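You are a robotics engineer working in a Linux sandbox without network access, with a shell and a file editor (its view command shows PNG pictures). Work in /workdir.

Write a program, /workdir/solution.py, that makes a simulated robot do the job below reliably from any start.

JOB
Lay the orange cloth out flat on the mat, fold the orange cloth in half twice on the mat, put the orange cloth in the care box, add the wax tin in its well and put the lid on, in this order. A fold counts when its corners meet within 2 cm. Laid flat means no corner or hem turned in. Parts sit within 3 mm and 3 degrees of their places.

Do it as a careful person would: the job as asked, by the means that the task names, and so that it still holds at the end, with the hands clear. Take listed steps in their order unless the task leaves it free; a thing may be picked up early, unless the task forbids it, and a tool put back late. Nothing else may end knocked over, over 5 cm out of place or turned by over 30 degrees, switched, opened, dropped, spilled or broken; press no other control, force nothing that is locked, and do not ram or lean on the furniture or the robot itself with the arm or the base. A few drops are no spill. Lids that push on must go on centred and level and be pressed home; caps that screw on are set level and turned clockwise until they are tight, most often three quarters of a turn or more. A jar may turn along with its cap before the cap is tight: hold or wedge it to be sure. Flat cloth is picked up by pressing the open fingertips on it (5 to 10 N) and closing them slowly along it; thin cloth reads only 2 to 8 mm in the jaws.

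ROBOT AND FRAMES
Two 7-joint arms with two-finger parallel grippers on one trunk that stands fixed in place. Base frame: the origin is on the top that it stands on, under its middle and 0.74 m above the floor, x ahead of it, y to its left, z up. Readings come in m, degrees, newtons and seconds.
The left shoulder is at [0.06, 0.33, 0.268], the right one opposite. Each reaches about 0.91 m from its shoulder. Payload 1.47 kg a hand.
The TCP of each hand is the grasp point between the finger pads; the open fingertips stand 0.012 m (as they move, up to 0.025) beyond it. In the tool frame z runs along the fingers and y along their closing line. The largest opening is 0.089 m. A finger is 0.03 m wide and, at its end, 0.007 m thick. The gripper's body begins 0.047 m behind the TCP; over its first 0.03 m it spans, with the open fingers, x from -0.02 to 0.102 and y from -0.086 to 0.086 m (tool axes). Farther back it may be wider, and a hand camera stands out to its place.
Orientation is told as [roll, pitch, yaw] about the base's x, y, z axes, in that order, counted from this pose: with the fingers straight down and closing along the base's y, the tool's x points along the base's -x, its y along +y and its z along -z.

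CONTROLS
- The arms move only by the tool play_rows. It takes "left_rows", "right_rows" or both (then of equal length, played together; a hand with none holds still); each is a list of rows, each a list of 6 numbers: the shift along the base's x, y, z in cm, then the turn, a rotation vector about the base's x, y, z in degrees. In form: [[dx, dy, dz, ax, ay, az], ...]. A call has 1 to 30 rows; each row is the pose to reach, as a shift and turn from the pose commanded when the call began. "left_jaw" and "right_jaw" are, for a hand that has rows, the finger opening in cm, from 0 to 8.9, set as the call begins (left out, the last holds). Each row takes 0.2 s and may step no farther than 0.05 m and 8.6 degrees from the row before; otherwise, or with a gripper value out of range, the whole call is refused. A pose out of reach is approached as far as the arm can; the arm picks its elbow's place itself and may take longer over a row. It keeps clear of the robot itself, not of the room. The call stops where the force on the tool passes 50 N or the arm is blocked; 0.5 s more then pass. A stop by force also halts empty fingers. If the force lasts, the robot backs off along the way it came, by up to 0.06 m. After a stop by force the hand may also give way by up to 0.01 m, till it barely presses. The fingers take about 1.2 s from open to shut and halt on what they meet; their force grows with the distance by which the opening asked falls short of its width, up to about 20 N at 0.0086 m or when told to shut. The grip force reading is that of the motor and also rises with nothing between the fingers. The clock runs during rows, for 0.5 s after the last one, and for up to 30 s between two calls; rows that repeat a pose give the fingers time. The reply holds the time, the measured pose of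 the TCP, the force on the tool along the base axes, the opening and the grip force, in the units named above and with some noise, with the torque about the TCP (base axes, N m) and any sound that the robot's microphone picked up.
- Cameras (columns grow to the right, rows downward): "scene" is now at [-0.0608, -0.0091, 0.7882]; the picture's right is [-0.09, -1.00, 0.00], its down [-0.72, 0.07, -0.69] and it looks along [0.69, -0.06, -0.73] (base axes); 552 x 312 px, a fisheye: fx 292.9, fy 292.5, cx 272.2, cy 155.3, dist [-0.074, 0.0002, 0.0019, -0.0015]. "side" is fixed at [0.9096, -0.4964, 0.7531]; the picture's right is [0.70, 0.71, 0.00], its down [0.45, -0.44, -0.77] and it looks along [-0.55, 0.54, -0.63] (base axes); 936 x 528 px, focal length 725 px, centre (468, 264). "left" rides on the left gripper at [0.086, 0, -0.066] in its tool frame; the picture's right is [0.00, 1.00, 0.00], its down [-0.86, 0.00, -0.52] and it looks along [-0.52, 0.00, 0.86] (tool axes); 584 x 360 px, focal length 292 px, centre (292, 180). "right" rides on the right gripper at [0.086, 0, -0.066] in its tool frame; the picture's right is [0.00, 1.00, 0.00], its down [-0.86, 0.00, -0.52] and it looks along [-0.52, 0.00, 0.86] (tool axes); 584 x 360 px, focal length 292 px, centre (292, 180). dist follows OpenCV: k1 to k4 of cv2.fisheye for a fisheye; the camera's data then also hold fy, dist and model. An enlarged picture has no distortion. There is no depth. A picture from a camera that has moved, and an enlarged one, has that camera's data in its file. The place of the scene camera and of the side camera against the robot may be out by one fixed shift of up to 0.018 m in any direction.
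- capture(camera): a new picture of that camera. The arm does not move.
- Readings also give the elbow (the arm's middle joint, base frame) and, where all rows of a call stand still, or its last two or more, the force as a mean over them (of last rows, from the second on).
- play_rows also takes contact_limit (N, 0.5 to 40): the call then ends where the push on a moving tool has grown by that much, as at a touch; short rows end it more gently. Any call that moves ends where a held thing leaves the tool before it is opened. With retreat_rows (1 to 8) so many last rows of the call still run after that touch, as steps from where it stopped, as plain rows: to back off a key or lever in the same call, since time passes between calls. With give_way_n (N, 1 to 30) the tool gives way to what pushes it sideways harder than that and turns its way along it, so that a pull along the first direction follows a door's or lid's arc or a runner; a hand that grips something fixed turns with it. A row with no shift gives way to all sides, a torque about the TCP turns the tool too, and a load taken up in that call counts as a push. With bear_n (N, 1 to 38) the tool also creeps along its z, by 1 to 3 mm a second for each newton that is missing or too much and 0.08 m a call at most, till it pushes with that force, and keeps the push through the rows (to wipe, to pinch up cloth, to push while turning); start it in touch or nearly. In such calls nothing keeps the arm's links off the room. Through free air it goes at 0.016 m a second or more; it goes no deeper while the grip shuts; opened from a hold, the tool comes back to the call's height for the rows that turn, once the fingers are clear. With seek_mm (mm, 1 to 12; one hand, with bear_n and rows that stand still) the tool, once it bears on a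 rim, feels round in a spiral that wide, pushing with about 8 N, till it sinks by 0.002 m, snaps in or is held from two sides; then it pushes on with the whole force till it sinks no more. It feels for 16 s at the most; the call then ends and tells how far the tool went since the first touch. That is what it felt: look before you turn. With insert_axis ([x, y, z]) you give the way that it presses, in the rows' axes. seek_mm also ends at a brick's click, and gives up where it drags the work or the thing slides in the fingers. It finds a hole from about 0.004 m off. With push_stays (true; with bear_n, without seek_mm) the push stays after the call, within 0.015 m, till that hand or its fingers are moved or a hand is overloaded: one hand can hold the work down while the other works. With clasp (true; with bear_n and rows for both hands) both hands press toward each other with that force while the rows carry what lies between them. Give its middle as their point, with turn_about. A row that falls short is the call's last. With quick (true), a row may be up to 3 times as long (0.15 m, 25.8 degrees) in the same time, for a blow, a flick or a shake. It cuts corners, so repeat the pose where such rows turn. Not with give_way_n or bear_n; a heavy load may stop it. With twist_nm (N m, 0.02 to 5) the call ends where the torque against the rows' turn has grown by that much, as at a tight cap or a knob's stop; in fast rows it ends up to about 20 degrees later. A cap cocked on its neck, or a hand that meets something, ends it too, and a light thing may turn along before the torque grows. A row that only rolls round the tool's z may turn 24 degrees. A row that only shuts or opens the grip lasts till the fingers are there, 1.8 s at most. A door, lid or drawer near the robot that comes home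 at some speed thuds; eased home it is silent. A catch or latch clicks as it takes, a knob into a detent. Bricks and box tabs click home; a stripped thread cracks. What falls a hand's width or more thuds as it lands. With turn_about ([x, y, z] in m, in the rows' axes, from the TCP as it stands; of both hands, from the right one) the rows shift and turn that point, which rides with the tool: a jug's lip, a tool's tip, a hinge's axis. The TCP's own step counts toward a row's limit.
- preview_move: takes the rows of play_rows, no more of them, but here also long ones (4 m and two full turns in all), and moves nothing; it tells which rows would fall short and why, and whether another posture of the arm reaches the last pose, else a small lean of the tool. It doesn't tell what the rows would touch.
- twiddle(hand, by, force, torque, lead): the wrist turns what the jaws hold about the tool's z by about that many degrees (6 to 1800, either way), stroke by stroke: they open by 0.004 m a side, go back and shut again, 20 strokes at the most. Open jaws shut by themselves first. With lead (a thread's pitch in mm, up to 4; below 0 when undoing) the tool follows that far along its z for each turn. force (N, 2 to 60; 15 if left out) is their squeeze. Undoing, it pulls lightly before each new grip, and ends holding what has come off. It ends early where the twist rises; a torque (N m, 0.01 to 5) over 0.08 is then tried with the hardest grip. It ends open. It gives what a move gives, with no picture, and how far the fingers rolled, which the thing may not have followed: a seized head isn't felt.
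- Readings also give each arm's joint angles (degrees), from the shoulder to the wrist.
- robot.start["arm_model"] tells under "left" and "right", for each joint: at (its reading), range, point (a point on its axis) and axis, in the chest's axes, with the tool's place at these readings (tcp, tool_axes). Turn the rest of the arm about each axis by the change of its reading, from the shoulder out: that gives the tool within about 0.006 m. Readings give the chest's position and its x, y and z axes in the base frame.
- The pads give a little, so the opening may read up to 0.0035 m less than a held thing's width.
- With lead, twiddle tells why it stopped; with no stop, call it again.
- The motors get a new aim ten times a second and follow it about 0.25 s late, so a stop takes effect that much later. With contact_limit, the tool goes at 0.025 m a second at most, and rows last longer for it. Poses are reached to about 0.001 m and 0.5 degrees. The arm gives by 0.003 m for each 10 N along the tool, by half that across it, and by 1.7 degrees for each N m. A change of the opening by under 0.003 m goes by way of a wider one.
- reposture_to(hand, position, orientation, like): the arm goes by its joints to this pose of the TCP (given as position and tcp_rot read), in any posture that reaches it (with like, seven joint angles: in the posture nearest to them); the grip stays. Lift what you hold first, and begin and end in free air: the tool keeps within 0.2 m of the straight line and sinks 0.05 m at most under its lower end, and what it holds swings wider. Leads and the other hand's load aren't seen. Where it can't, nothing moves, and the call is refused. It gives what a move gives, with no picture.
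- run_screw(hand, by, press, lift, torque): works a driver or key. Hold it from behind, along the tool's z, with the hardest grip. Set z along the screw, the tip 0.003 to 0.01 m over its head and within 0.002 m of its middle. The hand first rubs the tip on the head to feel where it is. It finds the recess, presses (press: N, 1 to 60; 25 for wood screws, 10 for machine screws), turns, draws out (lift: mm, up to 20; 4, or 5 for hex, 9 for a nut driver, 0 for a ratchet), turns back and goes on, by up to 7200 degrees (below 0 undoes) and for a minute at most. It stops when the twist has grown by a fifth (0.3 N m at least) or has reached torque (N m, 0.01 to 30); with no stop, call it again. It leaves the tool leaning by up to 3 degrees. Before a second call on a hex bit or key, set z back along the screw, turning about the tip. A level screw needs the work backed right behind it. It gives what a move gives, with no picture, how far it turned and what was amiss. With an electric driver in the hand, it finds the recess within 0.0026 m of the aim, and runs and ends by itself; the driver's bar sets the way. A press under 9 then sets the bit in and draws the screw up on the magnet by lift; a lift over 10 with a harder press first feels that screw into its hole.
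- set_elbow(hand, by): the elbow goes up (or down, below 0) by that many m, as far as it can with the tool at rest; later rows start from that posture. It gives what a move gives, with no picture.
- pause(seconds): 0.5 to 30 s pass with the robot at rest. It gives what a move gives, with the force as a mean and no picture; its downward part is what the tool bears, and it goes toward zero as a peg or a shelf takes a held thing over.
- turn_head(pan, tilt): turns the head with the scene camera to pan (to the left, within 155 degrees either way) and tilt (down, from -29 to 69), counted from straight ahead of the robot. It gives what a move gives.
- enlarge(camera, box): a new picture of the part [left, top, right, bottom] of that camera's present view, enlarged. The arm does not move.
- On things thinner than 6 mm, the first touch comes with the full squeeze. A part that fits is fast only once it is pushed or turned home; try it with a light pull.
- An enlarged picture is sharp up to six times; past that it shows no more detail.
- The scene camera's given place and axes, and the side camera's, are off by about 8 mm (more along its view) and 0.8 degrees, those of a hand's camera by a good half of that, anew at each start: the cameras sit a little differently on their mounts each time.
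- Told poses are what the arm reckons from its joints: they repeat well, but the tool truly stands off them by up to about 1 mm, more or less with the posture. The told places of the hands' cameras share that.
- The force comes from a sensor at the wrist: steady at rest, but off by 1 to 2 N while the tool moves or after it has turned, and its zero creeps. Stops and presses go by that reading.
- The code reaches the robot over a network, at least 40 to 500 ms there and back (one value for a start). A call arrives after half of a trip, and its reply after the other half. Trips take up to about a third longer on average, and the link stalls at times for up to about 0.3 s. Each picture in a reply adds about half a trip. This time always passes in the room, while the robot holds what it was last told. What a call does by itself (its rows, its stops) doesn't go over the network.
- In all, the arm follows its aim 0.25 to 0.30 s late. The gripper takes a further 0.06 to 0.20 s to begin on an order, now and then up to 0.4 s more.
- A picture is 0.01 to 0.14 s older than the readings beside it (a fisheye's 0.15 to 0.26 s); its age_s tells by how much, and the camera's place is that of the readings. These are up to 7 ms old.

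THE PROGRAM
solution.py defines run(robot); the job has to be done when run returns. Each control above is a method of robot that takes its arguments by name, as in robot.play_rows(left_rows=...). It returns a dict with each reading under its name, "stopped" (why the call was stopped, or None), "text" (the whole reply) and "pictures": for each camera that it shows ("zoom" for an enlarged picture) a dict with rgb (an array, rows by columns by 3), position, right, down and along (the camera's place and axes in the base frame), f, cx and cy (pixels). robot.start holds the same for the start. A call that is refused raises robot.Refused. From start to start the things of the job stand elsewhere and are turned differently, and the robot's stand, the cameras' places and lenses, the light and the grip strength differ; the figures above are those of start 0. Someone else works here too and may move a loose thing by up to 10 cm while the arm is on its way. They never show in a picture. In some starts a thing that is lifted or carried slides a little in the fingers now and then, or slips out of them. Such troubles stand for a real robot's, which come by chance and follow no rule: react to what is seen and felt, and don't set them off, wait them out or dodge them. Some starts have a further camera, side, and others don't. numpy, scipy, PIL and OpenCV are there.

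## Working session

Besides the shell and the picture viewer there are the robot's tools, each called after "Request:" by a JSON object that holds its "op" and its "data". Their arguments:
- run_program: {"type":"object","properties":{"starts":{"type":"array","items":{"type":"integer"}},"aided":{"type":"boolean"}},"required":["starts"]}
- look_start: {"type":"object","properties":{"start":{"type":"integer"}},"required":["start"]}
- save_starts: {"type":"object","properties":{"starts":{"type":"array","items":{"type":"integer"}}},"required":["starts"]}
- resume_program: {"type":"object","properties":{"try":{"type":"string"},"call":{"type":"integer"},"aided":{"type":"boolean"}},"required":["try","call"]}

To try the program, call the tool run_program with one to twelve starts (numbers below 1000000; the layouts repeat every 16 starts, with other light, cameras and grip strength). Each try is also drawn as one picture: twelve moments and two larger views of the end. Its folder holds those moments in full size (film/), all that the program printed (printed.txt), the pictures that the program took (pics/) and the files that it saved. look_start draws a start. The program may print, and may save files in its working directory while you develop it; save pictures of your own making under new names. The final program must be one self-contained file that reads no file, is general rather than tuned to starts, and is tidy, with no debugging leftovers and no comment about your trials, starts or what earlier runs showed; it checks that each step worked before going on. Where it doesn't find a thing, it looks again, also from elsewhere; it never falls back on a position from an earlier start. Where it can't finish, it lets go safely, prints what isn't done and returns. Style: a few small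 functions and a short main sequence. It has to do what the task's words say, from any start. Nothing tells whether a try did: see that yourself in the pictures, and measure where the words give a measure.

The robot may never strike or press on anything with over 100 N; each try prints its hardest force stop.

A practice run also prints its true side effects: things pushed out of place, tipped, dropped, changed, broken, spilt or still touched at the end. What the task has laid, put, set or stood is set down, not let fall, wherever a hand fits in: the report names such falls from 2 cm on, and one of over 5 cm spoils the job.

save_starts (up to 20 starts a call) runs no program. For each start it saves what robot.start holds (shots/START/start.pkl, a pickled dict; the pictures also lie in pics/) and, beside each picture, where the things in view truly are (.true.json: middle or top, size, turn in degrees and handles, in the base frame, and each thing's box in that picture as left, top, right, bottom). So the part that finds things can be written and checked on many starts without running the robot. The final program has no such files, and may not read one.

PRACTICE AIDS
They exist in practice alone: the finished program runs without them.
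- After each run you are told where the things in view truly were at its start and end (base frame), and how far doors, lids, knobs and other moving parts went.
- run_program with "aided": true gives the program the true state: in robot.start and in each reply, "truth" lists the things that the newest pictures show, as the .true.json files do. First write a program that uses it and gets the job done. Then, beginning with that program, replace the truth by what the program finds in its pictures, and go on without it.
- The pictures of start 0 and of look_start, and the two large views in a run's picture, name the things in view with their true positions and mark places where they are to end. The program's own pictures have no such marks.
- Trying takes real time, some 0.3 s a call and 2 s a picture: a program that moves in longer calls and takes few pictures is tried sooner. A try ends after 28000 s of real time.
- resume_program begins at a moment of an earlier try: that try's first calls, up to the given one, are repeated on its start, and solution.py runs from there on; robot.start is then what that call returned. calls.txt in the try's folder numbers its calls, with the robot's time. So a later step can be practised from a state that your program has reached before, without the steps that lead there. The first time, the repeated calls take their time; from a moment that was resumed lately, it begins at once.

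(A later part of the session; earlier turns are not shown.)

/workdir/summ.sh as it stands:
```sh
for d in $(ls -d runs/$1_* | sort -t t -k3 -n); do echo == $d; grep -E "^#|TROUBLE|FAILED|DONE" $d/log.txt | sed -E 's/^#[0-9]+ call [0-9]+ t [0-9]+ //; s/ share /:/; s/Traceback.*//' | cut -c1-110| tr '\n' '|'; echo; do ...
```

```bash
cd /workdir; ./summ.sh 067 2>&1 | grep -A1 -E "start(54|55|57|59|60|61|63|52|41)"; for s in 48 52 57 59 60 61 63 42 36 41 54 55; do echo == $s; grep -E "gaps (FOLD1|FOLD2|PACKED|stroked|released|laid)|short|scooped \[.*o=| bay" runs/067_start$s/log.txt | sed -E 's/\[\[.*\]\] //' | cut -c1-150; done
```

```text
== runs/067_start41
trail:0.303|diagonal 1.7:0.284|side 1.8:0.459|side 1.4:0.431|side 1.3:0.373|hem 1.6:0.777|diagonal 1.3:0.319|side 1.4:0.458|hem 0.6:0.935|draw:0.689|FLAT:1.001|FOLDED:0.516|PACKED:0.248|DONE stow_cloth 544.7|DONE put_tin 615.2|DONE put_lid 663.6|
--
== runs/067_start52
trail:0.272|diagonal 1.7:0.309|side 2.1:0.452|hem 0.5:0.844|draw:0.669|FLAT:1.008|FOLDED:0.521|PACKED:0.245|DONE stow_cloth 380.8|TROUBLE put_tin 401.1 the wax tin was not caught|DONE put_tin 488.3|TROUBLE put_lid 554.4 the lid does not sit on the box|DONE put_lid 652.1|
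== runs/067_start54
trail:0.217|diagonal 1.6:0.272|side 2.3:0.502|hem 2.3:0.673|hem 2.0:0.669|draw:0.708|side 0.1:1.028|hem 0.5:0.893|draw:0.719|FLAT:1.024|FOLDED:0.523|PACKED:0.247|DONE stow_cloth 552.6|DONE put_tin 595.5|TROUBLE put_lid 616.8 the lid was not caught|DONE put_lid 688.0|
== runs/067_start55
trail:0.204|trail:0.156|diagonal 0.6:0.422|side 1.0:0.429|draw:0.967|FLAT:0.993|FOLDED:0.506|TROUBLE stow_cloth 316.9 not every layer of the cloth was caught|side 0.8:0.497|hem 0.1:0.792|draw:0.715|FLAT:1.014|FOLDED:0.518|PACKED:0.249|DONE stow_cloth 586.2|DONE put_tin 631.4|DONE put_lid 680.2|
== runs/067_start57
trail:0.298|diagonal 0.6:0.325|side 1.5:0.361|side 2.0:0.439|trail:0.330|diagonal 0.7:0.320|side 2.1:0.422|trail:0.442|diagonal 0.9:0.379|side 2.8:0.356|hem 0.6:0.840|hem 0.4:0.667|draw:0.736|FLAT:1.012|FOLDED:0.517|PACKED:0.247|DONE stow_cloth 673.3|TROUBLE put_tin 719.8 the wax tin was not caught|DONE put_tin 796.0|DONE put_lid 841.5|
== runs/067_start59
trail:0.138|diagonal 0.6:0.322|side 2.6:0.290|hem 0.4:0.675|hem 0.6:0.651|side 0.5:0.559|hem 0.2:0.851|trail:0.660|TROUBLE stow_cloth 418.2 it found no way there; nothing moved|side 0.7:0.408|hem 0.6:0.618|draw:0.641|FLAT:0.985|FOLDED:0.515|PACKED:0.246|DONE stow_cloth 719.5|TROUBLE put_tin 779.6 the wax tin was not caught|TROUBLE put_tin 799.6 the wax tin has been moved|TROUBLE put_tin 815.5 the wax tin has been moved|TROUBLE put_tin 832.2 the wax tin has been moved|TROUBLE put_tin 850.4 the wax tin has been moved|TROUBLE put_tin 866.3 the wax tin has been moved|TROUBLE put_tin 949.5 the wax tin was not found|TROUBLE put_tin 985.9 the wax tin has been moved|FAILED put_tin eturn step(rig, *things)|    try: persist(rig, *step); log('DONE', step[1].__name__, rig.state['clock']) #D|DONE put_lid 1058.2|
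== runs/067_start60
trail:0.375|trail:0.268|diagonal 0.8:0.334|side 0.9:0.491|hem 0.1:0.820|draw:0.681|FLAT:1.005|FOLDED:0.517|PACKED:0.249|TROUBLE stow_cloth 413.5 the cloth does not lie neatly in the box|out:0.258|trail:0.257|diagonal 0.7:0.320|side 1.4:0.427|side 2.0:0.645|hem 1.7:0.838|draw:0.725|side -0.2:1.008|hem 0.4:0.886|draw:0.701|FLAT:1.008|FOLDED:0.512|TROUBLE stow_cloth 847.3 the corners of the folded cloth do not meet|trail:0.263|trail:0.222|diagonal 1.0:0.374|side 1.7:0.362|hem 2.1:0.738|hem 1.5:0.636|draw:0.711|side 0.0:0.991|hem 0.2:0.888|hem 1.3:0.714|draw:0.715|FLAT:1.006|FOLDED:0.518|TROUBLE stow_cloth 1410.8 a fold did not come out neatly|TROUBLE stow_cloth 1428.5 the cloth did not come to lie flat|FAILED stow_cloth |    try: persist(rig, *step); log('DONE', step[1].__name__, rig.state['clock']) #D|DONE put_tin 1504.9|DONE put_lid 1553.3|
== runs/067_start61
trail:0.185|diagonal 0.9:0.349|side 1.6:0.404|hem 0.3:0.845|side 2.0:0.646|side 0.6:0.537|hem 0.1:0.886|draw:0.662|FLAT:1.003|FOLDED:0.520|PACKED:0.239|TROUBLE stow_cloth 532.6 the cloth does not lie neatly in the box|out:0.249|trail:0.177|trail:0.170|trail:0.167|trail:0.154|trail:0.144|trail:0.141|trail:0.129|trail:0.139|trail:0.199|trail:0.190|trail:0.189|trail:0.180|trail:0.199|trail:0.310|diagonal 0.7:0.336|side 1.8:0.432|side 2.5:0.789|hem 2.3:0.747|hem 1.7:0.676|hem 0.4:0.706|TROUBLE stow_cloth 1424.2 the cloth did not come to lie flat|FAILED stow_cloth |    try: persist(rig, *step); log('DONE', step[1].__name__, rig.state['clock']) #D|DONE put_tin 1523.0|TROUBLE put_lid 1550.5 the lid was not caught|TROUBLE put_lid 1633.8 the lid does not sit on the box|DONE put_lid 1721.3|
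== runs/067_start63
trail:0.260|diagonal 1.0:0.348|side 1.9:0.407|hem 1.6:0.657|trail:0.522|diagonal 0.5:0.351|side 1.2:0.428|hem 1.0:0.755|draw:0.707|side 0.1:0.992|hem 0.8:0.863|draw:0.731|FLAT:0.985|FOLDED:0.511|PACKED:0.241|DONE stow_cloth 603.2|TROUBLE put_tin 652.0 the wax tin did not stay in the hand|TROUBLE put_tin 678.4 the wax tin did not stay in the hand|DONE put_tin 738.0|DONE put_lid 785.1|
== 48
   gaps FOLD1 [295, 298, 4, 4, 293, 296] 0.53 0.012
   scooped [ 0.3725 -0.0354  0.0093] F[-0.2, -0.7, 2.2] o=0.0048 t 317.3 # 133
   gaps released [31, 14, 3, 19, 30, 12] 0.28 0.029
   gaps stroked [20, 8, 4, 13, 18, 5] 0.28 0.021
   gaps FOLD2 [20, 8, 4, 13, 18, 5] 0.28 0.021
   short [-0.0046  0.0084] share 0.251
   gaps FOLD2 [18, 9, 4, 11, 16, 6] 0.28 0.021
   short [-0.0027  0.0052] share 0.250
   scooped [0.3946 0.136  0.0112] F[-3.7, -1.6, 8.5] o=0.0084 t 387.3 # 177
   gaps laid [20, 15, 8, 16, 19, 9] 0.26 0.024
   gaps PACKED [20, 15, 8, 16, 19, 9] 0.26 0.024
   short [ 0.007  -0.0026] share 0.244
   bay [0.0854 0.0822]
== 52
   gaps FOLD1 [295, 300, 8, 10, 287, 292] 0.51 0.013
   scooped [0.3756 0.0532 0.0097] F[-0.3, -0.5, -0.2] o=0.0065 t 300.9 # 133
   gaps released [26, 11, 5, 16, 22, 7] 0.27 0.021
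   gaps stroked [19, 10, 3, 10, 16, 7] 0.28 0.021
   gaps FOLD2 [19, 10, 3, 10, 16, 7] 0.28 0.021
   short [-0.0013  0.01  ] share 0.256
   gaps FOLD2 [19, 10, 4, 10, 16, 7] 0.28 0.021
   short [-0.0015  0.0092] share 0.256
   scooped [0.401  0.2242 0.0125] F[0.7, -3.7, 9.2] o=0.0103 t 367.5 # 180
   gaps laid [17, 13, 10, 15, 18, 5] 0.26 0.022
   gaps PACKED [17, 13, 10, 15, 18, 5] 0.26 0.022
   short [0.0071 0.0033] share 0.245
   bay [0.0791 0.0761]
== 57
   gaps FOLD1 [292, 296, 11, 5, 291, 295] 0.51 0.015
   scooped [0.375  0.056  0.0091] F[0.4, -0.2, -0.4] o=0.0068 t 597.5 # 259
   gaps released [21, 27, 16, 10, 5, 14] 0.27 0.025
   gaps stroked [14, 21, 11, 10, 5, 15] 0.29 0.024
   gaps FOLD2 [14, 21, 11, 10, 5, 15] 0.29 0.024
   short [-0.0021  0.0149] share 0.258
   gaps FOLD2 [12, 16, 11, 12, 6, 11] 0.27 0.023
   short [-0.0004  0.0044] share 0.260
   scooped [0.3974 0.2323 0.0098] F[0.2, 0.2, 0.2] o=0.0083 t 660.9 # 304
   gaps laid [13, 13, 10, 15, 12, 4] 0.27 0.024
   gaps PACKED [13, 13, 10, 15, 12, 4] 0.27 0.024
   short [0.0016 0.0003] share 0.247
   bay [0.089 0.079]
== 59
   gaps FOLD1 [291, 296, 7, 8, 285, 290] 0.51 0.013
   scooped [0.3764 0.057  0.0101] F[0.1, -0.2, 0.1] o=0.0072 t 629.7 # 243
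   gaps released [26, 32, 16, 11, 12, 19] 0.28 0.027
   gaps stroked [12, 18, 3, 12, 12, 18] 0.29 0.022
   gaps FOLD2 [12, 18, 3, 12, 12, 18] 0.29 0.022
   short [-0.0024  0.0129] share 0.259
   gaps FOLD2 [12, 13, 1, 12, 11, 14] 0.28 0.02
   short [-0.0018  0.0056] share 0.264
   scooped [0.4    0.2314 0.0095] F[0.3, -0.2, -0.2] o=0.0088 t 704.0 # 288
   gaps laid [17, 10, 4, 18, 13, 8] 0.27 0.024
   gaps PACKED [17, 10, 4, 18, 13, 8] 0.27 0.024
   short [0.0012 0.0004] share 0.246
   bay [0.0871 0.0786]
== 60
   gaps FOLD1 [294, 297, 3, 7, 292, 295] 0.51 0.012
   scooped [0.3747 0.0059 0.0105] F[-0.3, -0.2, -0.1] o=0.0068 t 340.2 # 153
   gaps released [11, 11, 5, 5, 15, 15] 0.27 0.024
   gaps stroked [10, 7, 2, 9, 11, 8] 0.29 0.02
   gaps FOLD2 [10, 7, 2, 9, 11, 8] 0.29 0.02
   short [-0.0017  0.0113] share 0.260
   gaps FOLD2 [7, 6, 2, 8, 8, 8] 0.29 0.019
   short [-0.0016  0.0032] share 0.262
   scooped [0.3981 0.181  0.0097] F[1.1, 0.6, 1.0] o=0.0087 t 401.1 # 198
   gaps laid [2, 11, 18, 10, 17, 12] 0.27 0.023
   gaps PACKED [2, 11, 18, 10, 17, 12] 0.27 0.023
   short [0.0159 0.0024] share 0.249
   bay [0.0851 0.0897]
   gaps FOLD1 [18, 294, 292, 293, 291, 3] 0.51 0.022
   scooped [0.3698 0.0065 0.0105] F[-0.2, -0.4, -0.2] o=0.0065 t 824.8 # 397
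   gaps released [11, 21, 17, 10, 6, 6] 0.27 0.024
   gaps stroked [5, 10, 8, 10, 4, 7] 0.28 0.021
   gaps FOLD2 [5, 10, 8, 10, 4, 7] 0.28 0.021
   short [-0.0216  0.0101] share 0.256
   gaps FOLD1 [3, 294, 292, 292, 290, 8] 0.5 0.013
   scooped [0.3736 0.0047 0.0094] F[0.5, -0.1, -0.2] o=0.0065 t 1334.6 # 623
   gaps released [2, 9, 23, 10, 23, 14] 0.27 0.024
   gaps stroked [2, 7, 16, 7, 15, 12] 0.27 0.023
   gaps FOLD2 [2, 7, 16, 7, 15, 12] 0.27 0.023
   short [-0.002   0.0036] share 0.255
   gaps FOLD2 [2, 6, 16, 6, 15, 12] 0.28 0.023
   short [-0.0008  0.0044] share 0.256
   scooped [0.3994 0.1779 0.0107] F[-0.1, 1.0, 6.1] o=0.0099 t 1397.7 # 668
   gaps laid [7, 5, 23, 6, 28, 23] 0.24 0.041
   gaps PACKED [7, 5, 23, 6, 28, 23] 0.24 0.041
   short [0.0139 0.0044] share 0.223
== 61
   gaps FOLD1 [296, 300, 7, 6, 289, 293] 0.51 0.012
   scooped [0.3769 0.0565 0.0103] F[0.1, -0.9, 0.7] o=0.0061 t 439.2 # 176
   gaps released [18, 7, 5, 11, 15, 3] 0.27 0.028
   gaps stroked [12, 4, 4, 8, 9, 3] 0.27 0.02
   gaps FOLD2 [12, 4, 4, 8, 9, 3] 0.27 0.02
   short [-0.0015  0.0048] share 0.256
   gaps FOLD2 [12, 4, 4, 8, 9, 3] 0.27 0.02
   short [-0.0015  0.0052] share 0.255
   scooped [0.3993 0.2297 0.01  ] F[1.3, -0.3, 1.2] o=0.0084 t 517.1 # 223
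   gaps laid [24, 9, 3, 18, 21, 6] 0.26 0.028
   gaps PACKED [24, 9, 3, 18, 21, 6] 0.26 0.028
   short [0.0022 0.0155] share 0.239
   bay [0.079  0.0822]
== 63
   gaps FOLD1 [5, 295, 293, 290, 288, 4] 0.51 0.01
   scooped [0.3765 0.0538 0.0091] F[0.1, -1.3, 1.6] o=0.0060 t 532.8 # 236
   gaps released [2, 6, 24, 4, 22, 19] 0.28 0.026
   gaps stroked [2, 6, 22, 4, 19, 16] 0.28 0.021
   gaps FOLD2 [2, 6, 22, 4, 19, 16] 0.28 0.021
   short [-0.0025  0.0072] share 0.255
   gaps FOLD2 [2, 5, 20, 3, 17, 15] 0.28 0.021
   short [-0.0021  0.0064] share 0.256
   scooped [0.3995 0.2263 0.0091] F[0.5, 0.1, 0.3] o=0.0084 t 591.2 # 281
   gaps laid [5, 7, 18, 2, 21, 20] 0.27 0.021
   gaps PACKED [5, 7, 18, 2, 21, 20] 0.27 0.021
   short [0.008  0.0011] share 0.241
   bay [0.081 0.08 ]
== 42
   gaps FOLD1 [10, 293, 289, 295, 291, 5] 0.51 0.016
   scooped [0.3754 0.0547 0.01  ] F[0.1, -0.5, 0.1] o=0.0064 t 283.1 # 135
   gaps released [7, 21, 19, 18, 16, 4] 0.28 0.022
   gaps stroked [6, 17, 17, 13, 12, 4] 0.28 0.019
   gaps FOLD2 [6, 17, 17, 13, 12, 4] 0.28 0.019
   short [-0.0037  0.0113] share 0.259
   gaps FOLD2 [7, 15, 16, 9, 10, 3] 0.28 0.018
   short [-0.0029  0.0048] share 0.263
   scooped [0.3984 0.2292 0.0119] F[3.8, 0.2, 6.8] o=0.0104 t 340.7 # 181
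   gaps laid [18, 9, 10, 15, 13, 2] 0.27 0.024
   gaps PACKED [18, 9, 10, 15, 13, 2] 0.27 0.024
   short [0.0015 0.003 ] share 0.245
   bay [0.086 0.083]
== 36
   gaps FOLD1 [293, 295, 9, 3, 294, 296] 0.5 0.012
   scooped [0.3732 0.0555 0.0094] F[-0.1, -0.4, -0.1] o=0.0101 t 412.6 # 172
   gaps released [7, 18, 6, 13, 5, 18] 0.27 0.025
   gaps stroked [6, 10, 6, 8, 4, 11] 0.27 0.022
   gaps FOLD2 [6, 10, 6, 8, 4, 11] 0.27 0.022
   short [-0.0092  0.0065] share 0.255
   gaps FOLD2 [7, 10, 5, 5, 8, 10] 0.28 0.019
   short [-0.0028  0.0032] share 0.262
   scooped [0.3958 0.2289 0.0096] F[0.5, 0.1, 0.0] o=0.0086 t 480.3 # 217
   gaps laid [4, 6, 17, 3, 14, 12] 0.27 0.022
   gaps PACKED [4, 6, 17, 3, 14, 12] 0.27 0.022
   short [0.0025 0.0015] share 0.247
   bay [0.083  0.0795]
== 41
   gaps FOLD1 [4, 296, 293, 295, 292, 8] 0.51 0.011
   scooped [0.3753 0.0554 0.0102] F[-0.2, -0.5, -0.1] o=0.0060 t 470.5 # 206
   gaps released [5, 15, 15, 19, 19, 7] 0.27 0.025
   gaps stroked [2, 11, 11, 14, 13, 5] 0.27 0.019
   gaps FOLD2 [2, 11, 11, 14, 13, 5] 0.27 0.019
   short [-0.0016  0.0084] share 0.256
   gaps FOLD2 [3, 10, 9, 13, 12, 5] 0.27 0.019
   short [-0.0012  0.0052] share 0.257
   scooped [0.4004 0.2291 0.0122] F[1.3, 1.7, 7.4] o=0.0100 t 532.1 # 251
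   gaps laid [9, 15, 11, 12, 18, 17] 0.27 0.02
   gaps PACKED [9, 15, 11, 12, 18, 17] 0.27 0.02
   short [0.0114 0.0029] share 0.248
   bay [0.0819 0.0817]
== 54
   gaps FOLD1 [8, 296, 293, 294, 291, 6] 0.53 0.014
   scooped [ 0.3707 -0.0363  0.0103] F[0.0, -0.5, 1.0] o=0.0065 t 459.1 # 185
   gaps released [8, 11, 23, 14, 22, 15] 0.28 0.026
   gaps stroked [8, 10, 18, 13, 15, 13] 0.28 0.021
   gaps FOLD2 [8, 10, 18, 13, 15, 13] 0.28 0.021
   short [-0.007   0.0118] share 0.257
   gaps FOLD2 [9, 11, 21, 13, 18, 13] 0.28 0.023
   short [-0.0023  0.0035] share 0.265
   scooped [0.39   0.1403 0.0093] F[1.2, -0.2, 0.9] o=0.0124 t 536.0 # 229
   gaps laid [7, 8, 19, 5, 18, 16] 0.26 0.034
   gaps PACKED [7, 8, 19, 5, 18, 16] 0.26 0.034
   short [ 0.0069 -0.0061] share 0.247
   bay [0.0824 0.084 ]
== 55
   gaps FOLD1 [6, 300, 294, 295, 289, 6] 0.51 0.023
   scooped [ 0.3719 -0.036   0.0104] F[0.1, -0.7, 0.3] o=0.0032 t 316.9 # 134
   gaps FOLD1 [9, 300, 297, 295, 292, 4] 0.53 0.018
   scooped [ 0.3731 -0.0388  0.0109] F[-0.2, -1.0, 2.9] o=0.0060 t 501.5 # 223
   gaps released [20, 23, 18, 5, 3, 7] 0.28 0.025
   gaps stroked [14, 14, 12, 5, 4, 7] 0.28 0.023
   gaps FOLD2 [14, 14, 12, 5, 4, 7] 0.28 0.023
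   short [-0.012   0.0104] share 0.256
   gaps FOLD2 [5, 8, 4, 5, 4, 7] 0.28 0.021
   short [-0.0032  0.0065] share 0.256
   scooped [0.3964 0.1357 0.012 ] F[2.9, 1.3, 7.2] o=0.0097 t 571.3 # 269
   gaps laid [8, 13, 14, 8, 14, 21] 0.28 0.025
   gaps PACKED [8, 13, 14, 8, 14, 21] 0.28 0.025
   short [0.0112 0.001 ] share 0.249
   bay [0.0842 0.079 ]
```

```bash
cd /workdir; sed -n '/DONE stow_cloth/,$p' runs/067_start59/log.txt | cut -c1-260 | head -70; grep -n -B12 -A5 "found no way" runs/067_start59/log.txt | cut -c1-220; python3 corners.py 067
```

```text
DONE stow_cloth 719.5
   sight care box [('1.00', array([ 0.3308,  0.5051, 90.0867,  0.    ,  0.    ,  0.    ]))]
   found care box [0.0018 0.0001 0.0867 0.     0.     0.    ]
   sight wax tin [('0.97', array([ 0.1118, -0.1764,  1.1921,  0.    ,  0.    ,  0.    ]))]
   found wax tin [ -0.0002  -0.0004 126.1921   0.       0.       0.    ]
   tin plan right (np.float64(71.35477320999763), array([-0.3307,  0.1116,  0.    ])) False
   sight wax tin [('0.90', array([ 0.1112, -0.1764, 47.1739,  0.    ,  0.    ,  0.    ]))]
   last look [-0.0006  0.    ] [ -0.0008  -0.0004 172.1739   0.       0.       0.    ]
   took [ 0.1105 -0.1764  0.0158] F[0.2, -0.1, 0.2] o=0.0439 t 743.6 # 314
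      true {'centre': [0.111, -0.176, 0.016], 'size': [0.046, 0.046, 0.032], 'yaw': -124.0, 'tilt': 0, 'foot_top_z': [0.0, 0.032]} 
   carried [0.2661 0.125  0.0319] F[-0.2, 0.3, -0.4] o=0.0439 t 748.8 # 317
      true {'centre': [0.266, 0.125, 0.033], 'size': [0.046, 0.046, 0.032], 'yaw': -130.0, 'tilt': 0, 'foot_top_z': [0.017, 0.049]} 
   STOP #320 752.7 stopped in row 5 (right hand): the force on the tool changed by as much as was asked; the commanded pose now lies on the row's lin
   sight wax tin [('0.83', array([ 0.2661,  0.1258, 41.6052,  0.003 ,  0.    ,  0.    ])), ('0.82', array([ 0.2654,  0.1266, 51.1563,  0.    ,  0.    ,  0.    ]))]
   found wax tin [  0.0011  -0.0002 171.6052   0.003    0.       0.    ]
   tin plan left (np.float64(-44.723729651652995), array([ 0.1228,  0.124 , -0.    ])) True
   sight wax tin [('0.90', array([ 0.2669,  0.1255, 41.4193,  0.003 ,  0.    ,  0.    ]))]
   last look [ 0.0007 -0.0004] [  0.0019  -0.0005 171.4193   0.003    0.       0.    ]
   took [0.2661 0.1253 0.0237] F[0.2, -0.1, 0.2] o=0.0000 t 779.6 # 334
      true {'centre': [0.23, 0.129, 0.028], 'size': [0.046, 0.046, 0.032], 'yaw': -107.0, 'tilt': 71, 'foot_top_z': [-0.004, 0.059]} 
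TROUBLE put_tin 779.6 the wax tin was not caught
   sight care box [('1.00', array([ 0.3305,  0.505 , 90.0936,  0.    ,  0.    ,  0.    ]))]
   found care box [0.0015 0.     0.0936 0.     0.     0.    ]
   sight wax tin [('0.07', array([ 0.2759,  0.1405, 41.3505,  0.003 ,  0.    ,  0.    ])), ('0.55', array([ 0.2404,  0.1293, 63.2949,  0.    ,  0.    ,  0.    ]))]
   found wax tin [  0.0044  -0.0017 133.2949   0.       0.       0.    ]
   tin plan left (np.float64(-48.047442175426966), array([ 0.1298,  0.1167, -0.    ])) True
   sight wax tin [('0.35', array([ 0.2457,  0.1272, 56.3449,  0.003 ,  0.    ,  0.    ])), ('0.42', array([ 0.2443,  0.1285, 24.0336,  0.    ,  0.    ,  0.    ]))]
TROUBLE put_tin 799.6 the wax tin has been moved
   sight care box [('1.00', array([ 0.3308,  0.5052, 90.087 ,  0.    ,  0.    ,  0.    ]))]
   found care box [0.0018 0.0002 0.087  0.     0.     0.    ]
   sight wax tin [('0.57', array([ 0.2429,  0.1289, 60.9509,  0.003 ,  0.    ,  0.    ])), ('0.52', array([ 0.2419,  0.1297, 44.1365,  0.    ,  0.    ,  0.    ]))]
   found wax tin [  0.0069  -0.0021 130.9509   0.003    0.       0.    ]
   tin plan left (np.float64(-47.724526699125605), array([ 0.1291,  0.1174, -0.    ])) True
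   sight wax tin [('0.33', array([ 0.2457,  0.1265, 76.7357,  0.003 ,  0.    ,  0.    ])), ('0.38', array([ 0.2442,  0.1275, 26.3424,  0.    ,  0.    ,  0.    ]))]
TROUBLE put_tin 815.5 the wax tin has been moved
   sight care box [('1.00', array([ 0.3306,  0.505 , 90.095 ,  0.    ,  0.    ,  0.    ]))]
   found care box [ 0.0016 -0.      0.095   0.      0.      0.    ]
   sight wax tin [('0.50', array([ 0.2428,  0.1295, 70.0954,  0.003 ,  0.    ,  0.    ])), ('0.53', array([ 0.2416,  0.1301, 27.572 ,  0.    ,  0.    ,  0.    ]))]
   found wax tin [ 0.0056 -0.0009 97.572   0.      0.      0.    ]
   tin plan left (np.float64(-47.747558591549485), array([ 0.1292,  0.1174, -0.    ])) True
   sight wax tin [('0.33', array([ 0.2442,  0.1277, 15.0189,  0.003 ,  0.    ,  0.    ])), ('0.35', array([ 0.2425,  0.1285, 22.0256,  0.    ,  0.    ,  0.    ]))]
TROUBLE put_tin 832.2 the wax tin has been moved
   sight care box [('1.00', array([ 0.3303,  0.5052, 90.0872,  0.    ,  0.    ,  0.    ]))]
   found care box [0.0013 0.0002 0.0872 0.     0.     0.    ]
   sight wax tin [('0.57', array([ 0.2428,  0.1293, 26.2903,  0.003 ,  0.    ,  0.    ])), ('0.53', array([ 0.2409,  0.1292, 26.8477,  0.    ,  0.    ,  0.    ]))]
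   found wax tin [ 0.0068 -0.0017 96.2903  0.003   0.      0.    ]
   tin plan left (np.float64(-47.67800093195807), array([ 0.129 ,  0.1175, -0.    ])) True
   sight wax tin [('0.42', array([ 0.2452,  0.1265, 25.0536,  0.003 ,  0.    ,  0.    ])), ('0.35', array([ 0.2426,  0.1287, 15.7568,  0.    ,  0.    ,  0.    ]))]
TROUBLE put_tin 850.4 the wax tin has been moved
   sight care box [('1.00', array([ 0.3306,  0.5051, 90.1055,  0.    ,  0.    ,  0.    ]))]
   found care box [0.0016 0.0001 0.1055 0.     0.     0.    ]
   sight wax tin [('0.48', array([ 0.2422,  0.1293, 23.5869,  0.003 ,  0.    ,  0.    ])), ('0.53', array([ 0.2417,  0.13  , 20.661 ,  0.    ,  0.    ,  0.    ]))]
   found wax tin [ 0.0057 -0.001  90.661   0.      0.      0.    ]
   tin plan left (np.float64(-47.74604990996411), array([ 0.1292,  0.1174, -0.    ])) True
   sight wax tin [('0.43', array([0.2398, 0.1257, 7.3505, 0.003 , 0.    , 0.    ])), ('0.28', array([0.2439, 0.1287, 9.754 , 0.    , 0.    , 0.    ]))]
TROUBLE put_tin 866.3 the wax tin has been moved
   sight care box [('1.00', array([ 0.3307,  0.5052, 90.0964,  0.    ,  0.    ,  0.    ]))]
   found care box [0.0017 0.0002 0.0964 0.     0.     0.    ]
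   sight wax tin [('0.48', array([ 0.2426,  0.1295, 26.9522,  0.003 ,  0.    ,  0.    ])), ('0.48', array([ 0.2417,  0.1302, 26.4195,  0.    ,  0.    ,  0.    ]))]
   sight wax tin [('0.30', array([0.3154, 0.5679, 0.026 , 0.    , 0.    , 0.    ])), ('0.33', array([ 0.3157,  0.5679, -0.0284,  0.    ,  0.    ,  0.    ]))]
   sight wax tin [('0.03', array([0.3191, 0.5098, 0.0083, 0.    , 0.    , 0.    ])), ('0.30', array([0.3165, 0.5671, 0.0066, 0.    , 0.    , 0.    ])), ('0.05', array([ 0.3171,  0.5162, -0.0276,  0.    ,  0.    ,  0.    ]))]
   sight wax tin [('0.00', array([ 0.015, -0.53 ,  0.   ,  0.   ,  0.   ,  0.   ]))]
   sight wax tin [('0.00', array([ 0.335, -0.53 ,  0.   ,  0.   ,  0.   ,  0.   ]))]
   sight wax tin [('0.00', array([ 0.57, -0.53,  0.  ,  0.  ,  0.  ,  0.  ]))]
TROUBLE put_tin 949.5 the wax tin was not found
   sight care box [('1.00', array([ 0.3307,  0.5051, 90.0608,  0.    ,  0.    ,  0.    ]))]
   found care box [0.0017 0.0001 0.0608 0.     0.     0.    ]
   sight wax tin [('0.00', array([ 0.73, -0.53,  0.  ,  0.  ,  0.  ,  0.  ]))]
   sight wax tin [('0.48', array([0.2411, 0.1296, 0.3398, 0.    , 0.    , 0.    ])), ('0.53', array([ 0.2406,  0.1292, 52.0323,  0.    ,  0.    ,  0.    ]))]
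   found wax tin [  0.0046  -0.0018 122.0323   0.       0.       0.    ]
50-   own  [[0.232, 0.271, 0.004], [0.433, 0.234, 0.005], [0.441, -0.035, 0.005], [0.217, -0.024, 0.006]] 0.84 0.031
51-   quad [0.2972 0.2656 0.2943 0.2397] [0.0038 0.0048 0.0136 0.0061]
52-   pinch [0.2678 0.2553 0.0078] F[-0.3, 0.4, 5.8] o=0.0023 [ 0.2578 -0.0105  0.0042] F[0.7, -0.8, 9.8] o=0.0036 t 347.5 # 131
53-   STOP #133 352.3 stopped in row 3 (right hand): the force on the tool changed by as much as was asked; the commanded pose now lies on the row's lin
54-   span 0.262 0.266
55-   taut [0.2203 0.2798 0.3082] F[0.1, -0.1, -0.3] o=0.0023 [0.2195 0.0091 0.3055] F[0.4, 0.1, 0.0] o=0.0032 t 352.3 # 133
56-   own hung [[0.211, 0.29, 0.287], [0.24, 0.278, 0.084], [0.225, 0.004, 0.064], [0.207, -0.002, 0.291]] 0.08 0.328
57-#7 call 140 t 373 trail share 0.660
58-   own  [[0.516, 0.289, -0.093], [0.309, 0.264, 0.004], [0.292, 0.006, 0.004], [0.512, -0.003, -0.079]] 0.72 0.024
59-   quad [0.1971 0.2705 0.2151 0.2922] [0.0117 0.0062 0.0031 0.0043]
60-   pinch [0.3273 0.0383 0.0043] F[0.4, -2.0, 8.8] o=0.0032 t 394.9 # 147
61-   REPOSTURE right [-158.0, 52.2, 148.5, 138.9, -24.3, 89.3, 21.9]
62:TROUBLE stow_cloth 418.2 it found no way there; nothing moved
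63-   REPOSTURE right [-158.0, 52.3, 148.5, 138.9, -24.4, 89.2, 21.9]
64-#8 call 168 t 444 side 0.7 share 0.408
65-   own  [[0.364, -0.069, 0.003], [0.329, 0.077, 0.006], [0.341, 0.344, 0.006], [0.337, 0.06, 0.006]] 0.43 0.028
66-   quad [0.1371 0.1943 0.256  0.4928] [0.0009 0.0009 0.0781 0.0219]
67-   STOP #173 457.1 stopped in row 1 (left hand): the force on the tool passed its limit at 50 N (the readings are from after the stop); the commanded
== runs/067_start36
  FOLD1     ( 302  301   4) ( 306  300  12) ( 302    7   6) ( 302    5   4) max 9 0.5 0.012
  shifted   ( 302  301   4) ( 306  307   9) ( 299   12   5) ( 302    5   4) max 9 0.51 0.019
    scooped [0.3732 0.0555 0.0094] F[-0.1, -0.4, -0.1] o=0.0101 t 412.6 # 172
  scooped   ( 302  301   4) ( 306  305  10) ( 315   21  24) ( 321   19  14) max 12 0.47 0.043
  released  ( 302  301   4) ( 305  305   7) ( 302  299   9) ( 305  292  19) max 18 0.27 0.025
  stroked   ( 302  301   4) ( 306  305   7) ( 302  301   8) ( 304  299  15) max 11 0.27 0.022
  FOLD2     ( 302  301   4) ( 306  305   7) ( 302  301   8) ( 304  299  15) max 11 0.27 0.022
  FOLD2     ( 302  301   4) ( 304  305   7) ( 297  304   9) ( 297  301  13) max 10 0.28 0.019
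    scooped [0.3958 0.2289 0.0096] F[0.5, 0.1, 0.0] o=0.0086 t 480.3 # 217
  scooped   ( 302  301   4) ( 292  303   6) ( 283  300   7) ( 284  296  13) max 21 0.22 0.037
  hang      ( 400  292  75) ( 374  304  81) ( 370  301  78) ( 367  307  91) max 40 0.09 0.213
  down      (  68   82   6) (  82   74  11) (  80   77  12) (  77   77  13) max 17 0.23 0.04
  laid      (  68   82   6) (  82   74  11) (  80   77  12) (  77   77  13) max 17 0.27 0.022
  PACKED    (  68   82   6) (  82   74  11) (  80   77  12) (  77   77  13) max 17 0.27 0.022
== runs/067_start41
  FOLD1     ( 301  302   4) ( 302  299  11) ( 304    6   6) ( 301    7   4) max 8 0.51 0.011
  shifted   ( 301  302   4) ( 302  307  10) ( 301   12   6) ( 301    7   4) max 8 0.51 0.014
    scooped [0.3753 0.0554 0.0102] F[-0.2, -0.5, -0.1] o=0.0060 t 470.5 # 206
  scooped   ( 301  302   4) ( 302  304  10) ( 312   29  23) ( 319   21  22) max 11 0.46 0.03
  released  ( 301  302   4) ( 302  305  10) ( 300  291  14) ( 299  287  16) max 19 0.27 0.025
  stroked   ( 301  302   4) ( 302  305   8) ( 300  295  13) ( 299  294  15) max 14 0.27 0.019
  FOLD2     ( 301  302   4) ( 302  305   8) ( 300  295  13) ( 299  294  15) max 14 0.27 0.019
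  FOLD2     ( 301  302   4) ( 302  305   8) ( 300  298  13) ( 298  296  15) max 13 0.27 0.019
    scooped [0.4004 0.2291 0.0122] F[1.3, 1.7, 7.4] o=0.0100 t 532.1 # 251
  scooped   ( 301  302   4) ( 303  304   8) ( 301  296  13) ( 299  292  15) max 15 0.21 0.038
  hang      ( 397  288  66) ( 394  296  76) ( 387  287  84) ( 369  284  87) max 35 0.1 0.213
  down      (  68   70   6) (  82   61   9) (  73   60  15) (  67   65  16) max 17 0.21 0.048
  laid      (  68   70   6) (  82   61  10) (  73   60  16) (  66   65  17) max 18 0.27 0.02
  PACKED    (  68   70   6) (  82   61  10) (  73   60  16) (  66   65  17) max 18 0.27 0.02
== runs/067_start42
  FOLD1     ( 302  301   8) ( 308  299  16) ( 301   10   5) ( 303    6   4) max 10 0.51 0.016
  shifted   ( 302  301   8) ( 308  308  11) ( 299   14   4) ( 303    6   4) max 10 0.52 0.022
    scooped [0.3754 0.0547 0.01  ] F[0.1, -0.5, 0.1] o=0.0064 t 283.1 # 135
  scooped   ( 302  301   8) ( 307  304  12) ( 313   24  19) ( 316   26   6) max 13 0.46 0.038
  released  ( 302  301   8) ( 307  304  11) ( 298  288  17) ( 300  285  15) max 21 0.28 0.022
  stroked   ( 302  301   8) ( 307  305   9) ( 297  292  15) ( 301  291  16) max 17 0.28 0.019
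  FOLD2     ( 302  301   8) ( 307  305   9) ( 297  292  15) ( 301  291  16) max 17 0.28 0.019
  FOLD2     ( 302  301   8) ( 307  306   8) ( 294  298  14) ( 297  297  15) max 16 0.28 0.018
    scooped [0.3984 0.2292 0.0119] F[3.8, 0.2, 6.8] o=0.0104 t 340.7 # 181
  scooped   ( 302  301   8) ( 306  307   9) ( 293  297  15) ( 299  296  15) max 17 0.22 0.042
  hang      ( 394  292  67) ( 391  305  80) ( 376  295  79) ( 380  296  90) max 27 0.09 0.214
  down      (  76   67  10) (  89   54  12) (  83   59  15) (  85   55  15) max 18 0.2 0.052
  laid      (  76   67  10) (  89   54  12) (  82   59  18) (  83   57  18) max 18 0.27 0.024
  PACKED    (  76   67  10) (  89   54  12) (  82   59  18) (  83   57  18) max 18 0.27 0.024
== runs/067_start48
  FOLD1     ( 302  212   4) ( 299  210   5) ( 300  -86   9) ( 299  -83   7) max 4 0.53 0.012
  shifted   ( 302  213   4) ( 299  217   5) ( 297  -80   8) ( 299  -83   7) max 5 0.53 0.018
    scooped [ 0.3725 -0.0354  0.0093] F[-0.2, -0.7, 2.2] o=0.0048 t 317.3 # 133
  scooped   ( 302  213   4) ( 299  212   5) ( 321  -66  43) ( 325  -71  22) max 22 0.47 0.043
  released  ( 302  213   4) ( 299  212   5) ( 298  206  15) ( 303  193  28) max 31 0.28 0.029
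  stroked   ( 302  213   4) ( 299  212   6) ( 298  209  10) ( 302  203  21) max 20 0.28 0.021
  FOLD2     ( 302  213   4) ( 299  212   6) ( 298  209  10) ( 302  203  21) max 20 0.28 0.021
  FOLD2     ( 302  213   4) ( 299  212   6) ( 296  209  10) ( 299  205  20) max 18 0.28 0.021
    scooped [0.3946 0.136  0.0112] F[-3.7, -1.6, 8.5] o=0.0084 t 387.3 # 177
  scooped   ( 302  213   4) ( 299  212   6) ( 296  209  10) ( 301  204  22) max 20 0.21 0.039
  hang      ( 403  196  68) ( 399  205  80) ( 383  212  86) ( 354  191  95) max 56 0.08 0.213
  down      (  74   66   6) (  78   59   6) (  84   54  11) (  74   56  23) max 20 0.19 0.048
  laid      (  75   66   6) (  78   59   6) (  83   55  12) (  73   57  24) max 20 0.26 0.024
  PACKED    (  75   66   6) (  78   59   6) (  83   55  12) (  73   57  24) max 20 0.26 0.024
== runs/067_start52
  FOLD1     ( 302  303   4) ( 300  295   5) ( 303    3  13) ( 302    8   4) max 10 0.51 0.013
  shifted   ( 302  303   4) ( 300  304   5) ( 299    9  13) ( 302    8   4) max 10 0.5 0.015
    scooped [0.3756 0.0532 0.0097] F[-0.3, -0.5, -0.2] o=0.0065 t 300.9 # 133
  scooped   ( 302  303   4) ( 300  299   5) ( 316   24  32) ( 314   26  18) max 14 0.47 0.032
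  released  ( 302  303   4) ( 300  299   5) ( 300  293   8) ( 302  282  19) max 26 0.27 0.021
  stroked   ( 302  303   4) ( 301  300   5) ( 300  294   8) ( 296  289  16) max 19 0.28 0.021
  FOLD2     ( 302  303   4) ( 301  300   5) ( 300  294   8) ( 296  289  16) max 19 0.28 0.021
  FOLD2     ( 302  303   4) ( 300  300   5) ( 300  294   8) ( 296  289  16) max 19 0.28 0.021
    scooped [0.401  0.2242 0.0125] F[0.7, -3.7, 9.2] o=0.0103 t 367.5 # 180
  scooped   ( 302  303   4) ( 301  300   5) ( 302  295   7) ( 304  290  17) max 18 0.2 0.037
  hang      ( 388  286  67) ( 387  293  77) ( 378  295  86) ( 365  281  88) max 32 0.09 0.21
  down      (  66   73   6) (  73   66   6) (  73   64  10) (  64   64  21) max 18 0.2 0.047
  laid      (  66   73   6) (  73   66   6) (  74   64  10) (  64   65  21) max 18 0.26 0.022
  PACKED    (  66   73   6) (  73   66   6) (  74   64  10) (  64   65  21) max 18 0.26 0.022
== runs/067_start54
  FOLD1     ( 297  211   7) ( 300  209  14) ( 302  -85   8) ( 299  -82   4) max 8 0.53 0.014
  shifted   ( 297  211   4) ( 299  217  14) ( 293  -78  10) ( 299  -82   4) max 12 0.52 0.023
    scooped [ 0.3707 -0.0363  0.0103] F[0.0, -0.5, 1.0] o=0.0065 t 459.1 # 185
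  scooped   ( 297  211   7) ( 300  213  14) ( 302  -59  29) ( 313  -62  11) max 21 0.48 0.029
  released  ( 297  211   6) ( 299  213  13) ( 293  201   9) ( 300  192  19) max 23 0.28 0.026
  stroked   ( 297  211   6) ( 299  213  13) ( 292  203  10) ( 299  200  20) max 18 0.28 0.021
  FOLD2     ( 297  211   6) ( 299  213  13) ( 292  203  10) ( 299  200  20) max 18 0.28 0.021
  FOLD2     ( 297  211   4) ( 298  214  12) ( 288  206   8) ( 287  202  20) max 21 0.28 0.023
    scooped [0.39   0.1403 0.0093] F[1.2, -0.2, 0.9] o=0.0124 t 536.0 # 229
  scooped   ( 297  212   4) ( 295  213  12) ( 281  205   7) ( 280  197  20) max 28 0.21 0.055
  hang      ( 358  201  76) ( 342  195  87) ( 337  194  81) ( 331  171  85) max 41 0.08 0.225
  down      (  63   78   6) (  67   75  11) (  67   79  13) (  53   78  22) max 19 0.2 0.056
  laid      (  64   80   6) (  67   77  11) (  67   81  13) (  54   80  22) max 19 0.26 0.034
  PACKED    (  64   80   6) (  67   77  11) (  67   81  13) (  54   80  22) max 19 0.26 0.034
== runs/067_start55
  FOLD1     ( 300  206   6) ( 300  212   7) ( 302  -83  12) ( 301  -88   8) max 6 0.51 0.023
  shifted   ( 300  206   6) ( 301  219   6) ( 297  -76  12) ( 301  -88   8) max 13 0.52 0.021
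    scooped [ 0.3719 -0.036   0.0104] F[0.1, -0.7, 0.3] o=0.0032 t 316.9 # 134
  scooped   ( 300  206   6) ( 301  215   6) ( 320  -73   4) ( 316  -49   7) max 25 0.47 0.048
  FOLD1     ( 298  208   7) ( 299  211  10) ( 298  -84   8) ( 306  -89   8) max 9 0.53 0.018
  shifted   ( 298  208   7) ( 299  218   8) ( 294  -78   6) ( 306  -89   8) max 16 0.53 0.023
    scooped [ 0.3731 -0.0388  0.0109] F[-0.2, -1.0, 2.9] o=0.0060 t 501.5 # 223
  scooped   ( 298  208   7) ( 299  215   8) ( 318  -60  54) ( 336  -52  45) max 22 0.47 0.054
  released  ( 298  208   5) ( 299  215   6) ( 297  210   7) ( 310  195  10) max 23 0.28 0.025
  stroked   ( 298  208   5) ( 299  215   5) ( 296  211   7) ( 308  205  10) max 14 0.28 0.023
  FOLD2     ( 298  208   5) ( 299  215   5) ( 296  211   7) ( 308  205  10) max 14 0.28 0.023
  FOLD2     ( 298  208   5) ( 299  215   5) ( 296  211   6) ( 298  208   9) max 8 0.28 0.021
    scooped [0.3964 0.1357 0.012 ] F[2.9, 1.3, 7.2] o=0.0097 t 571.3 # 269
  scooped   ( 298  208   4) ( 298  214   5) ( 293  209   6) ( 301  205   9) max 10 0.22 0.047
  hang      ( 385  189  62) ( 386  209  76) ( 374  199  74) ( 368  199  89) max 33 0.08 0.22
  down      (  60   77   8) (  78   67   6) (  72   71   9) (  68   64  13) max 21 0.21 0.054
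  laid      (  60   77   8) (  78   67   6) (  72   71   9) (  67   66  13) max 21 0.28 0.025
  PACKED    (  60   77   8) (  78   67   6) (  72   71   9) (  67   66  13) max 21 0.28 0.025
== runs/067_start57
  FOLD1     ( 301  298   4) ( 304  302   6) ( 303    7  15) ( 303    6   4) max 11 0.51 0.015
  shifted   ( 301  298   4) ( 306  309   8) ( 300   14  14) ( 303    6   4) max 13 0.5 0.023
    scooped [0.375  0.056  0.0091] F[0.4, -0.2, -0.4] o=0.0068 t 597.5 # 259
  scooped   ( 301  298   4) ( 305  306   7) ( 313   27  31) ( 316   27  11) max 20 0.47 0.037
  released  ( 301  298   4) ( 306  307   6) ( 300  294   7) ( 303  283  18) max 27 0.27 0.025
  stroked   ( 301  298   4) ( 306  307   5) ( 299  294   6) ( 302  290  16) max 21 0.29 0.024
  FOLD2     ( 301  298   4) ( 306  307   5) ( 299  294   6) ( 302  290  16) max 21 0.29 0.024
  FOLD2     ( 301  298   4) ( 306  309   4) ( 297  302   4) ( 298  300  15) max 16 0.27 0.023
    scooped [0.3974 0.2323 0.0098] F[0.2, 0.2, 0.2] o=0.0083 t 660.9 # 304
  scooped   ( 301  298   4) ( 293  306   5) ( 286  300   4) ( 285  295  14) max 19 0.23 0.033
  hang      ( 413  287  71) ( 395  307  78) ( 383  304  78) ( 369  305  88) max 50 0.09 0.21
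  down      (  69   81   6) (  83   75   6) (  80   77   8) (  76   78  16) max 15 0.22 0.04
  laid      (  69   81   6) (  83   75   6) (  80   76   8) (  76   78  17) max 15 0.27 0.024
  PACKED    (  69   81   6) (  83   75   6) (  80   76   8) (  76   78  17) max 15 0.27 0.024
== runs/067_start59
  FOLD1     ( 303  297   4) ( 302  302  10) ( 301   12   4) ( 304    6   4) max 8 0.51 0.013
  shifted   ( 303  297   4) ( 303  310   6) ( 299   16   4) ( 304    6   4) max 13 0.5 0.021
    scooped [0.3764 0.057  0.0101] F[0.1, -0.2, 0.1] o=0.0072 t 629.7 # 243
  scooped   ( 303  297   4) ( 303  308   8) ( 313   25  18) ( 325   22   4) max 19 0.47 0.034
  released  ( 303  297   4) ( 303  308   6) ( 299  291  14) ( 304  284  27) max 32 0.28 0.027
  stroked   ( 303  297   4) ( 303  309   6) ( 298  294  14) ( 301  294  15) max 18 0.29 0.022
  FOLD2     ( 303  297   4) ( 303  309   6) ( 298  294  14) ( 301  294  15) max 18 0.29 0.022
  FOLD2     ( 303  297   4) ( 303  309   7) ( 295  299  12) ( 295  300  13) max 14 0.28 0.02
    scooped [0.4    0.2314 0.0095] F[0.3, -0.2, -0.2] o=0.0088 t 704.0 # 288
  scooped   ( 303  297   4) ( 291  306   6) ( 286  297  10) ( 285  297  12) max 20 0.23 0.034
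  hang      ( 414  285  70) ( 389  304  75) ( 376  293  78) ( 373  306  90) max 50 0.08 0.21
  down      (  64   83   6) (  80   76  12) (  73   79  15) (  74   80  20) max 18 0.23 0.042
  laid      (  64   83   6) (  80   77  12) (  73   79  15) (  74   80  19) max 18 0.27 0.024
  PACKED    (  64   83   6) (  80   77  12) (  73   79  15) (  74   80  19) max 18 0.27 0.024
== runs/067_start60
  FOLD1     ( 302  252   4) ( 301  249  10) ( 302  -45  10) ( 301  -43   8) max 7 0.51 0.012
  shifted   ( 302  252   4) ( 302  256   9) ( 299  -40   9) ( 301  -44   8) max 6 0.53 0.011
    scooped [0.3747 0.0059 0.0105] F[-0.3, -0.2, -0.1] o=0.0068 t 340.2 # 153
  scooped   ( 302  252   4) ( 302  254   9) ( 315  -21  39) ( 319  -24  31) max 9 0.46 0.039
  released  ( 302  252   4) ( 302  254   9) ( 300  243  10) ( 302  239  12) max 15 0.27 0.024
  stroked   ( 302  252   4) ( 303  258  10) ( 300  248   9) ( 301  247  10) max 11 0.29 0.02
  FOLD2     ( 302  252   4) ( 303  258  10) ( 300  248   9) ( 301  247  10) max 11 0.29 0.02
  FOLD2     ( 302  252   4) ( 303  258   9) ( 299  252   9) ( 298  252  11) max 8 0.29 0.019
    scooped [0.3981 0.181  0.0097] F[1.1, 0.6, 1.0] o=0.0087 t 401.1 # 198
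  scooped   ( 301  252   4) ( 293  254   8) ( 289  248   8) ( 301  240  11) max 16 0.22 0.036
  hang      ( 399  234  64) ( 392  241  69) ( 384  239  72) ( 377  223  80) max 29 0.08 0.216
  down      (  55   86   6) (  62   84  12) (  63   84  14) (  44   82  11) max 19 0.22 0.049
  laid      (  55   88   6) (  62   85  12) (  63   86  14) (  45   85  11) max 18 0.27 0.023
  PACKED    (  55   88   6) (  62   85  12) (  63   86  14) (  45   85  11) max 18 0.27 0.023
  FOLD1     ( 303  250   7) ( 302  252   9) ( 307  -41  22) ( 302  -42   5) max 18 0.51 0.022
  shifted   ( 303  249   8) ( 303  259   8) ( 303  -34  21) ( 302  -42   5) max 18 0.52 0.021
    scooped [0.3698 0.0065 0.0105] F[-0.2, -0.4, -0.2] o=0.0065 t 824.8 # 397
  scooped   ( 303  249   8) ( 303  256   8) ( 310  -24  24) ( 325  -27   4) max 25 0.46 0.029
  released  ( 302  250   5) ( 303  256   7) ( 304  246   9) ( 305  238  17) max 21 0.27 0.024
  stroked   ( 302  250   5) ( 303  257   7) ( 301  247   8) ( 304  248  12) max 10 0.28 0.021
  FOLD2     ( 302  250   5) ( 303  257   7) ( 301  247   8) ( 304  248  12) max 10 0.28 0.021
  FOLD1     ( 303  251   9) ( 301  249  10) ( 304  -43  11) ( 301  -41   4) max 8 0.5 0.013
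  shifted   ( 302  251   4) ( 302  257   6) ( 302  -39  12) ( 301  -41   4) max 8 0.5 0.013
    scooped [0.3736 0.0047 0.0094] F[0.5, -0.1, -0.2] o=0.0065 t 1334.6 # 623
  scooped   ( 302  251   5) ( 301  252   7) ( 312  -18  32) ( 317  -19  14) max 19 0.46 0.032
  released  ( 302  251   4) ( 301  252   6) ( 305  243   8) ( 310  235  18) max 23 0.27 0.024
  stroked   ( 302  251   4) ( 301  252   6) ( 301  245   7) ( 300  245  19) max 16 0.27 0.023
  FOLD2     ( 302  251   4) ( 301  252   6) ( 301  245   7) ( 300  245  19) max 16 0.27 0.023
  FOLD2     ( 302  251   4) ( 301  252   6) ( 301  246   7) ( 298  244  18) max 16 0.28 0.023
    scooped [0.3994 0.1779 0.0107] F[-0.1, 1.0, 6.1] o=0.0099 t 1397.7 # 668
  scooped   ( 302  251   4) ( 295  250   4) ( 295  243   6) ( 299  237  18) max 20 0.21 0.04
  hang      ( 395  238  71) ( 393  245  75) ( 379  238  77) ( 367  219  81) max 37 0.09 0.218
  down      (  67   74   6) (  73   70   6) (  67   70   9) (  48   75  21) max 30 0.2 0.05
  laid      (  67   74   6) (  73   70   6) (  68   70   9) (  50   77  21) max 28 0.24 0.041
  PACKED    (  67   74   6) (  73   70   6) (  68   70   9) (  50   77  21) max 28 0.24 0.041
== runs/067_start61
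  FOLD1     ( 302  304   4) ( 300  297   5) ( 301    4   9) ( 301    8   4) max 7 0.51 0.012
  shifted   ( 302  304   4) ( 300  305   6) ( 299    8   9) ( 301    8   4) max 5 0.51 0.009
    scooped [0.3769 0.0565 0.0103] F[0.1, -0.9, 0.7] o=0.0061 t 439.2 # 176
  scooped   ( 302  304   4) ( 300  299   5) ( 319   27  42) ( 325   23  25) max 18 0.47 0.042
  released  ( 302  304   4) ( 300  300   5) ( 302  298   7) ( 307  289  12) max 18 0.27 0.028
  stroked   ( 302  304   4) ( 300  301   5) ( 302  301   7) ( 299  296  13) max 12 0.27 0.02
  FOLD2     ( 302  304   4) ( 300  301   5) ( 302  301   7) ( 299  296  13) max 12 0.27 0.02
  FOLD2     ( 302  304   4) ( 300  301   5) ( 302  301   7) ( 299  296  13) max 12 0.27 0.02
    scooped [0.3993 0.2297 0.01  ] F[1.3, -0.3, 1.2] o=0.0084 t 517.1 # 223
  scooped   ( 301  304   4) ( 292  300   4) ( 297  303   6) ( 307  297  13) max 18 0.22 0.044
  hang      ( 389  287  65) ( 387  289  69) ( 377  299  83) ( 371  305 124) max 64 0.08 0.226
  down      (  75   73   6) (  76   69   7) (  81   65  12) (  76   42  15) max 32 0.21 0.058
  laid      (  75   74   6) (  76   71   7) (  81   67   8) (  75   51  14) max 24 0.26 0.028
  PACKED    (  75   74   6) (  76   71   7) (  81   67   8) (  75   51  14) max 24 0.26 0.028
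== runs/067_start63
  FOLD1     ( 302  300   4) ( 303  295   6) ( 302    5   8) ( 302    7   4) max 5 0.51 0.01
  shifted   ( 302  300   4) ( 304  303   4) ( 301    8  10) ( 302    7   4) max 6 0.51 0.011
    scooped [0.3765 0.0538 0.0091] F[0.1, -1.3, 1.6] o=0.0060 t 532.8 # 236
  scooped   ( 302  300   4) ( 303  299   6) ( 320   28  43) ( 328   15   4) max 42 0.47 0.043
  released  ( 302  300   4) ( 302  299   6) ( 303  295   7) ( 301  281  19) max 24 0.28 0.026
  stroked   ( 302  300   4) ( 302  299   6) ( 301  295   7) ( 299  287  21) max 22 0.28 0.021
  FOLD2     ( 302  300   4) ( 302  299   6) ( 301  295   7) ( 299  287  21) max 22 0.28 0.021
  FOLD2     ( 302  300   4) ( 302  299   6) ( 301  296   7) ( 299  289  20) max 20 0.28 0.021
    scooped [0.3995 0.2263 0.0091] F[0.5, 0.1, 0.3] o=0.0084 t 591.2 # 281
  scooped   ( 302  300   4) ( 290  295   4) ( 285  288   6) ( 283  278  19) max 33 0.22 0.033
  hang      ( 393  292  70) ( 393  296  75) ( 383  295  78) ( 369  279  84) max 31 0.08 0.212
  down      (  68   83   6) (  72   80   6) (  73   79   8) (  57   82  21) max 21 0.22 0.048
  laid      (  68   83   6) (  72   80   6) (  73   79   8) (  58   81  21) max 21 0.27 0.021
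  PACKED    (  68   83   6) (  72   80   6) (  73   79   8) (  58   81  21) max 21 0.27 0.021
```

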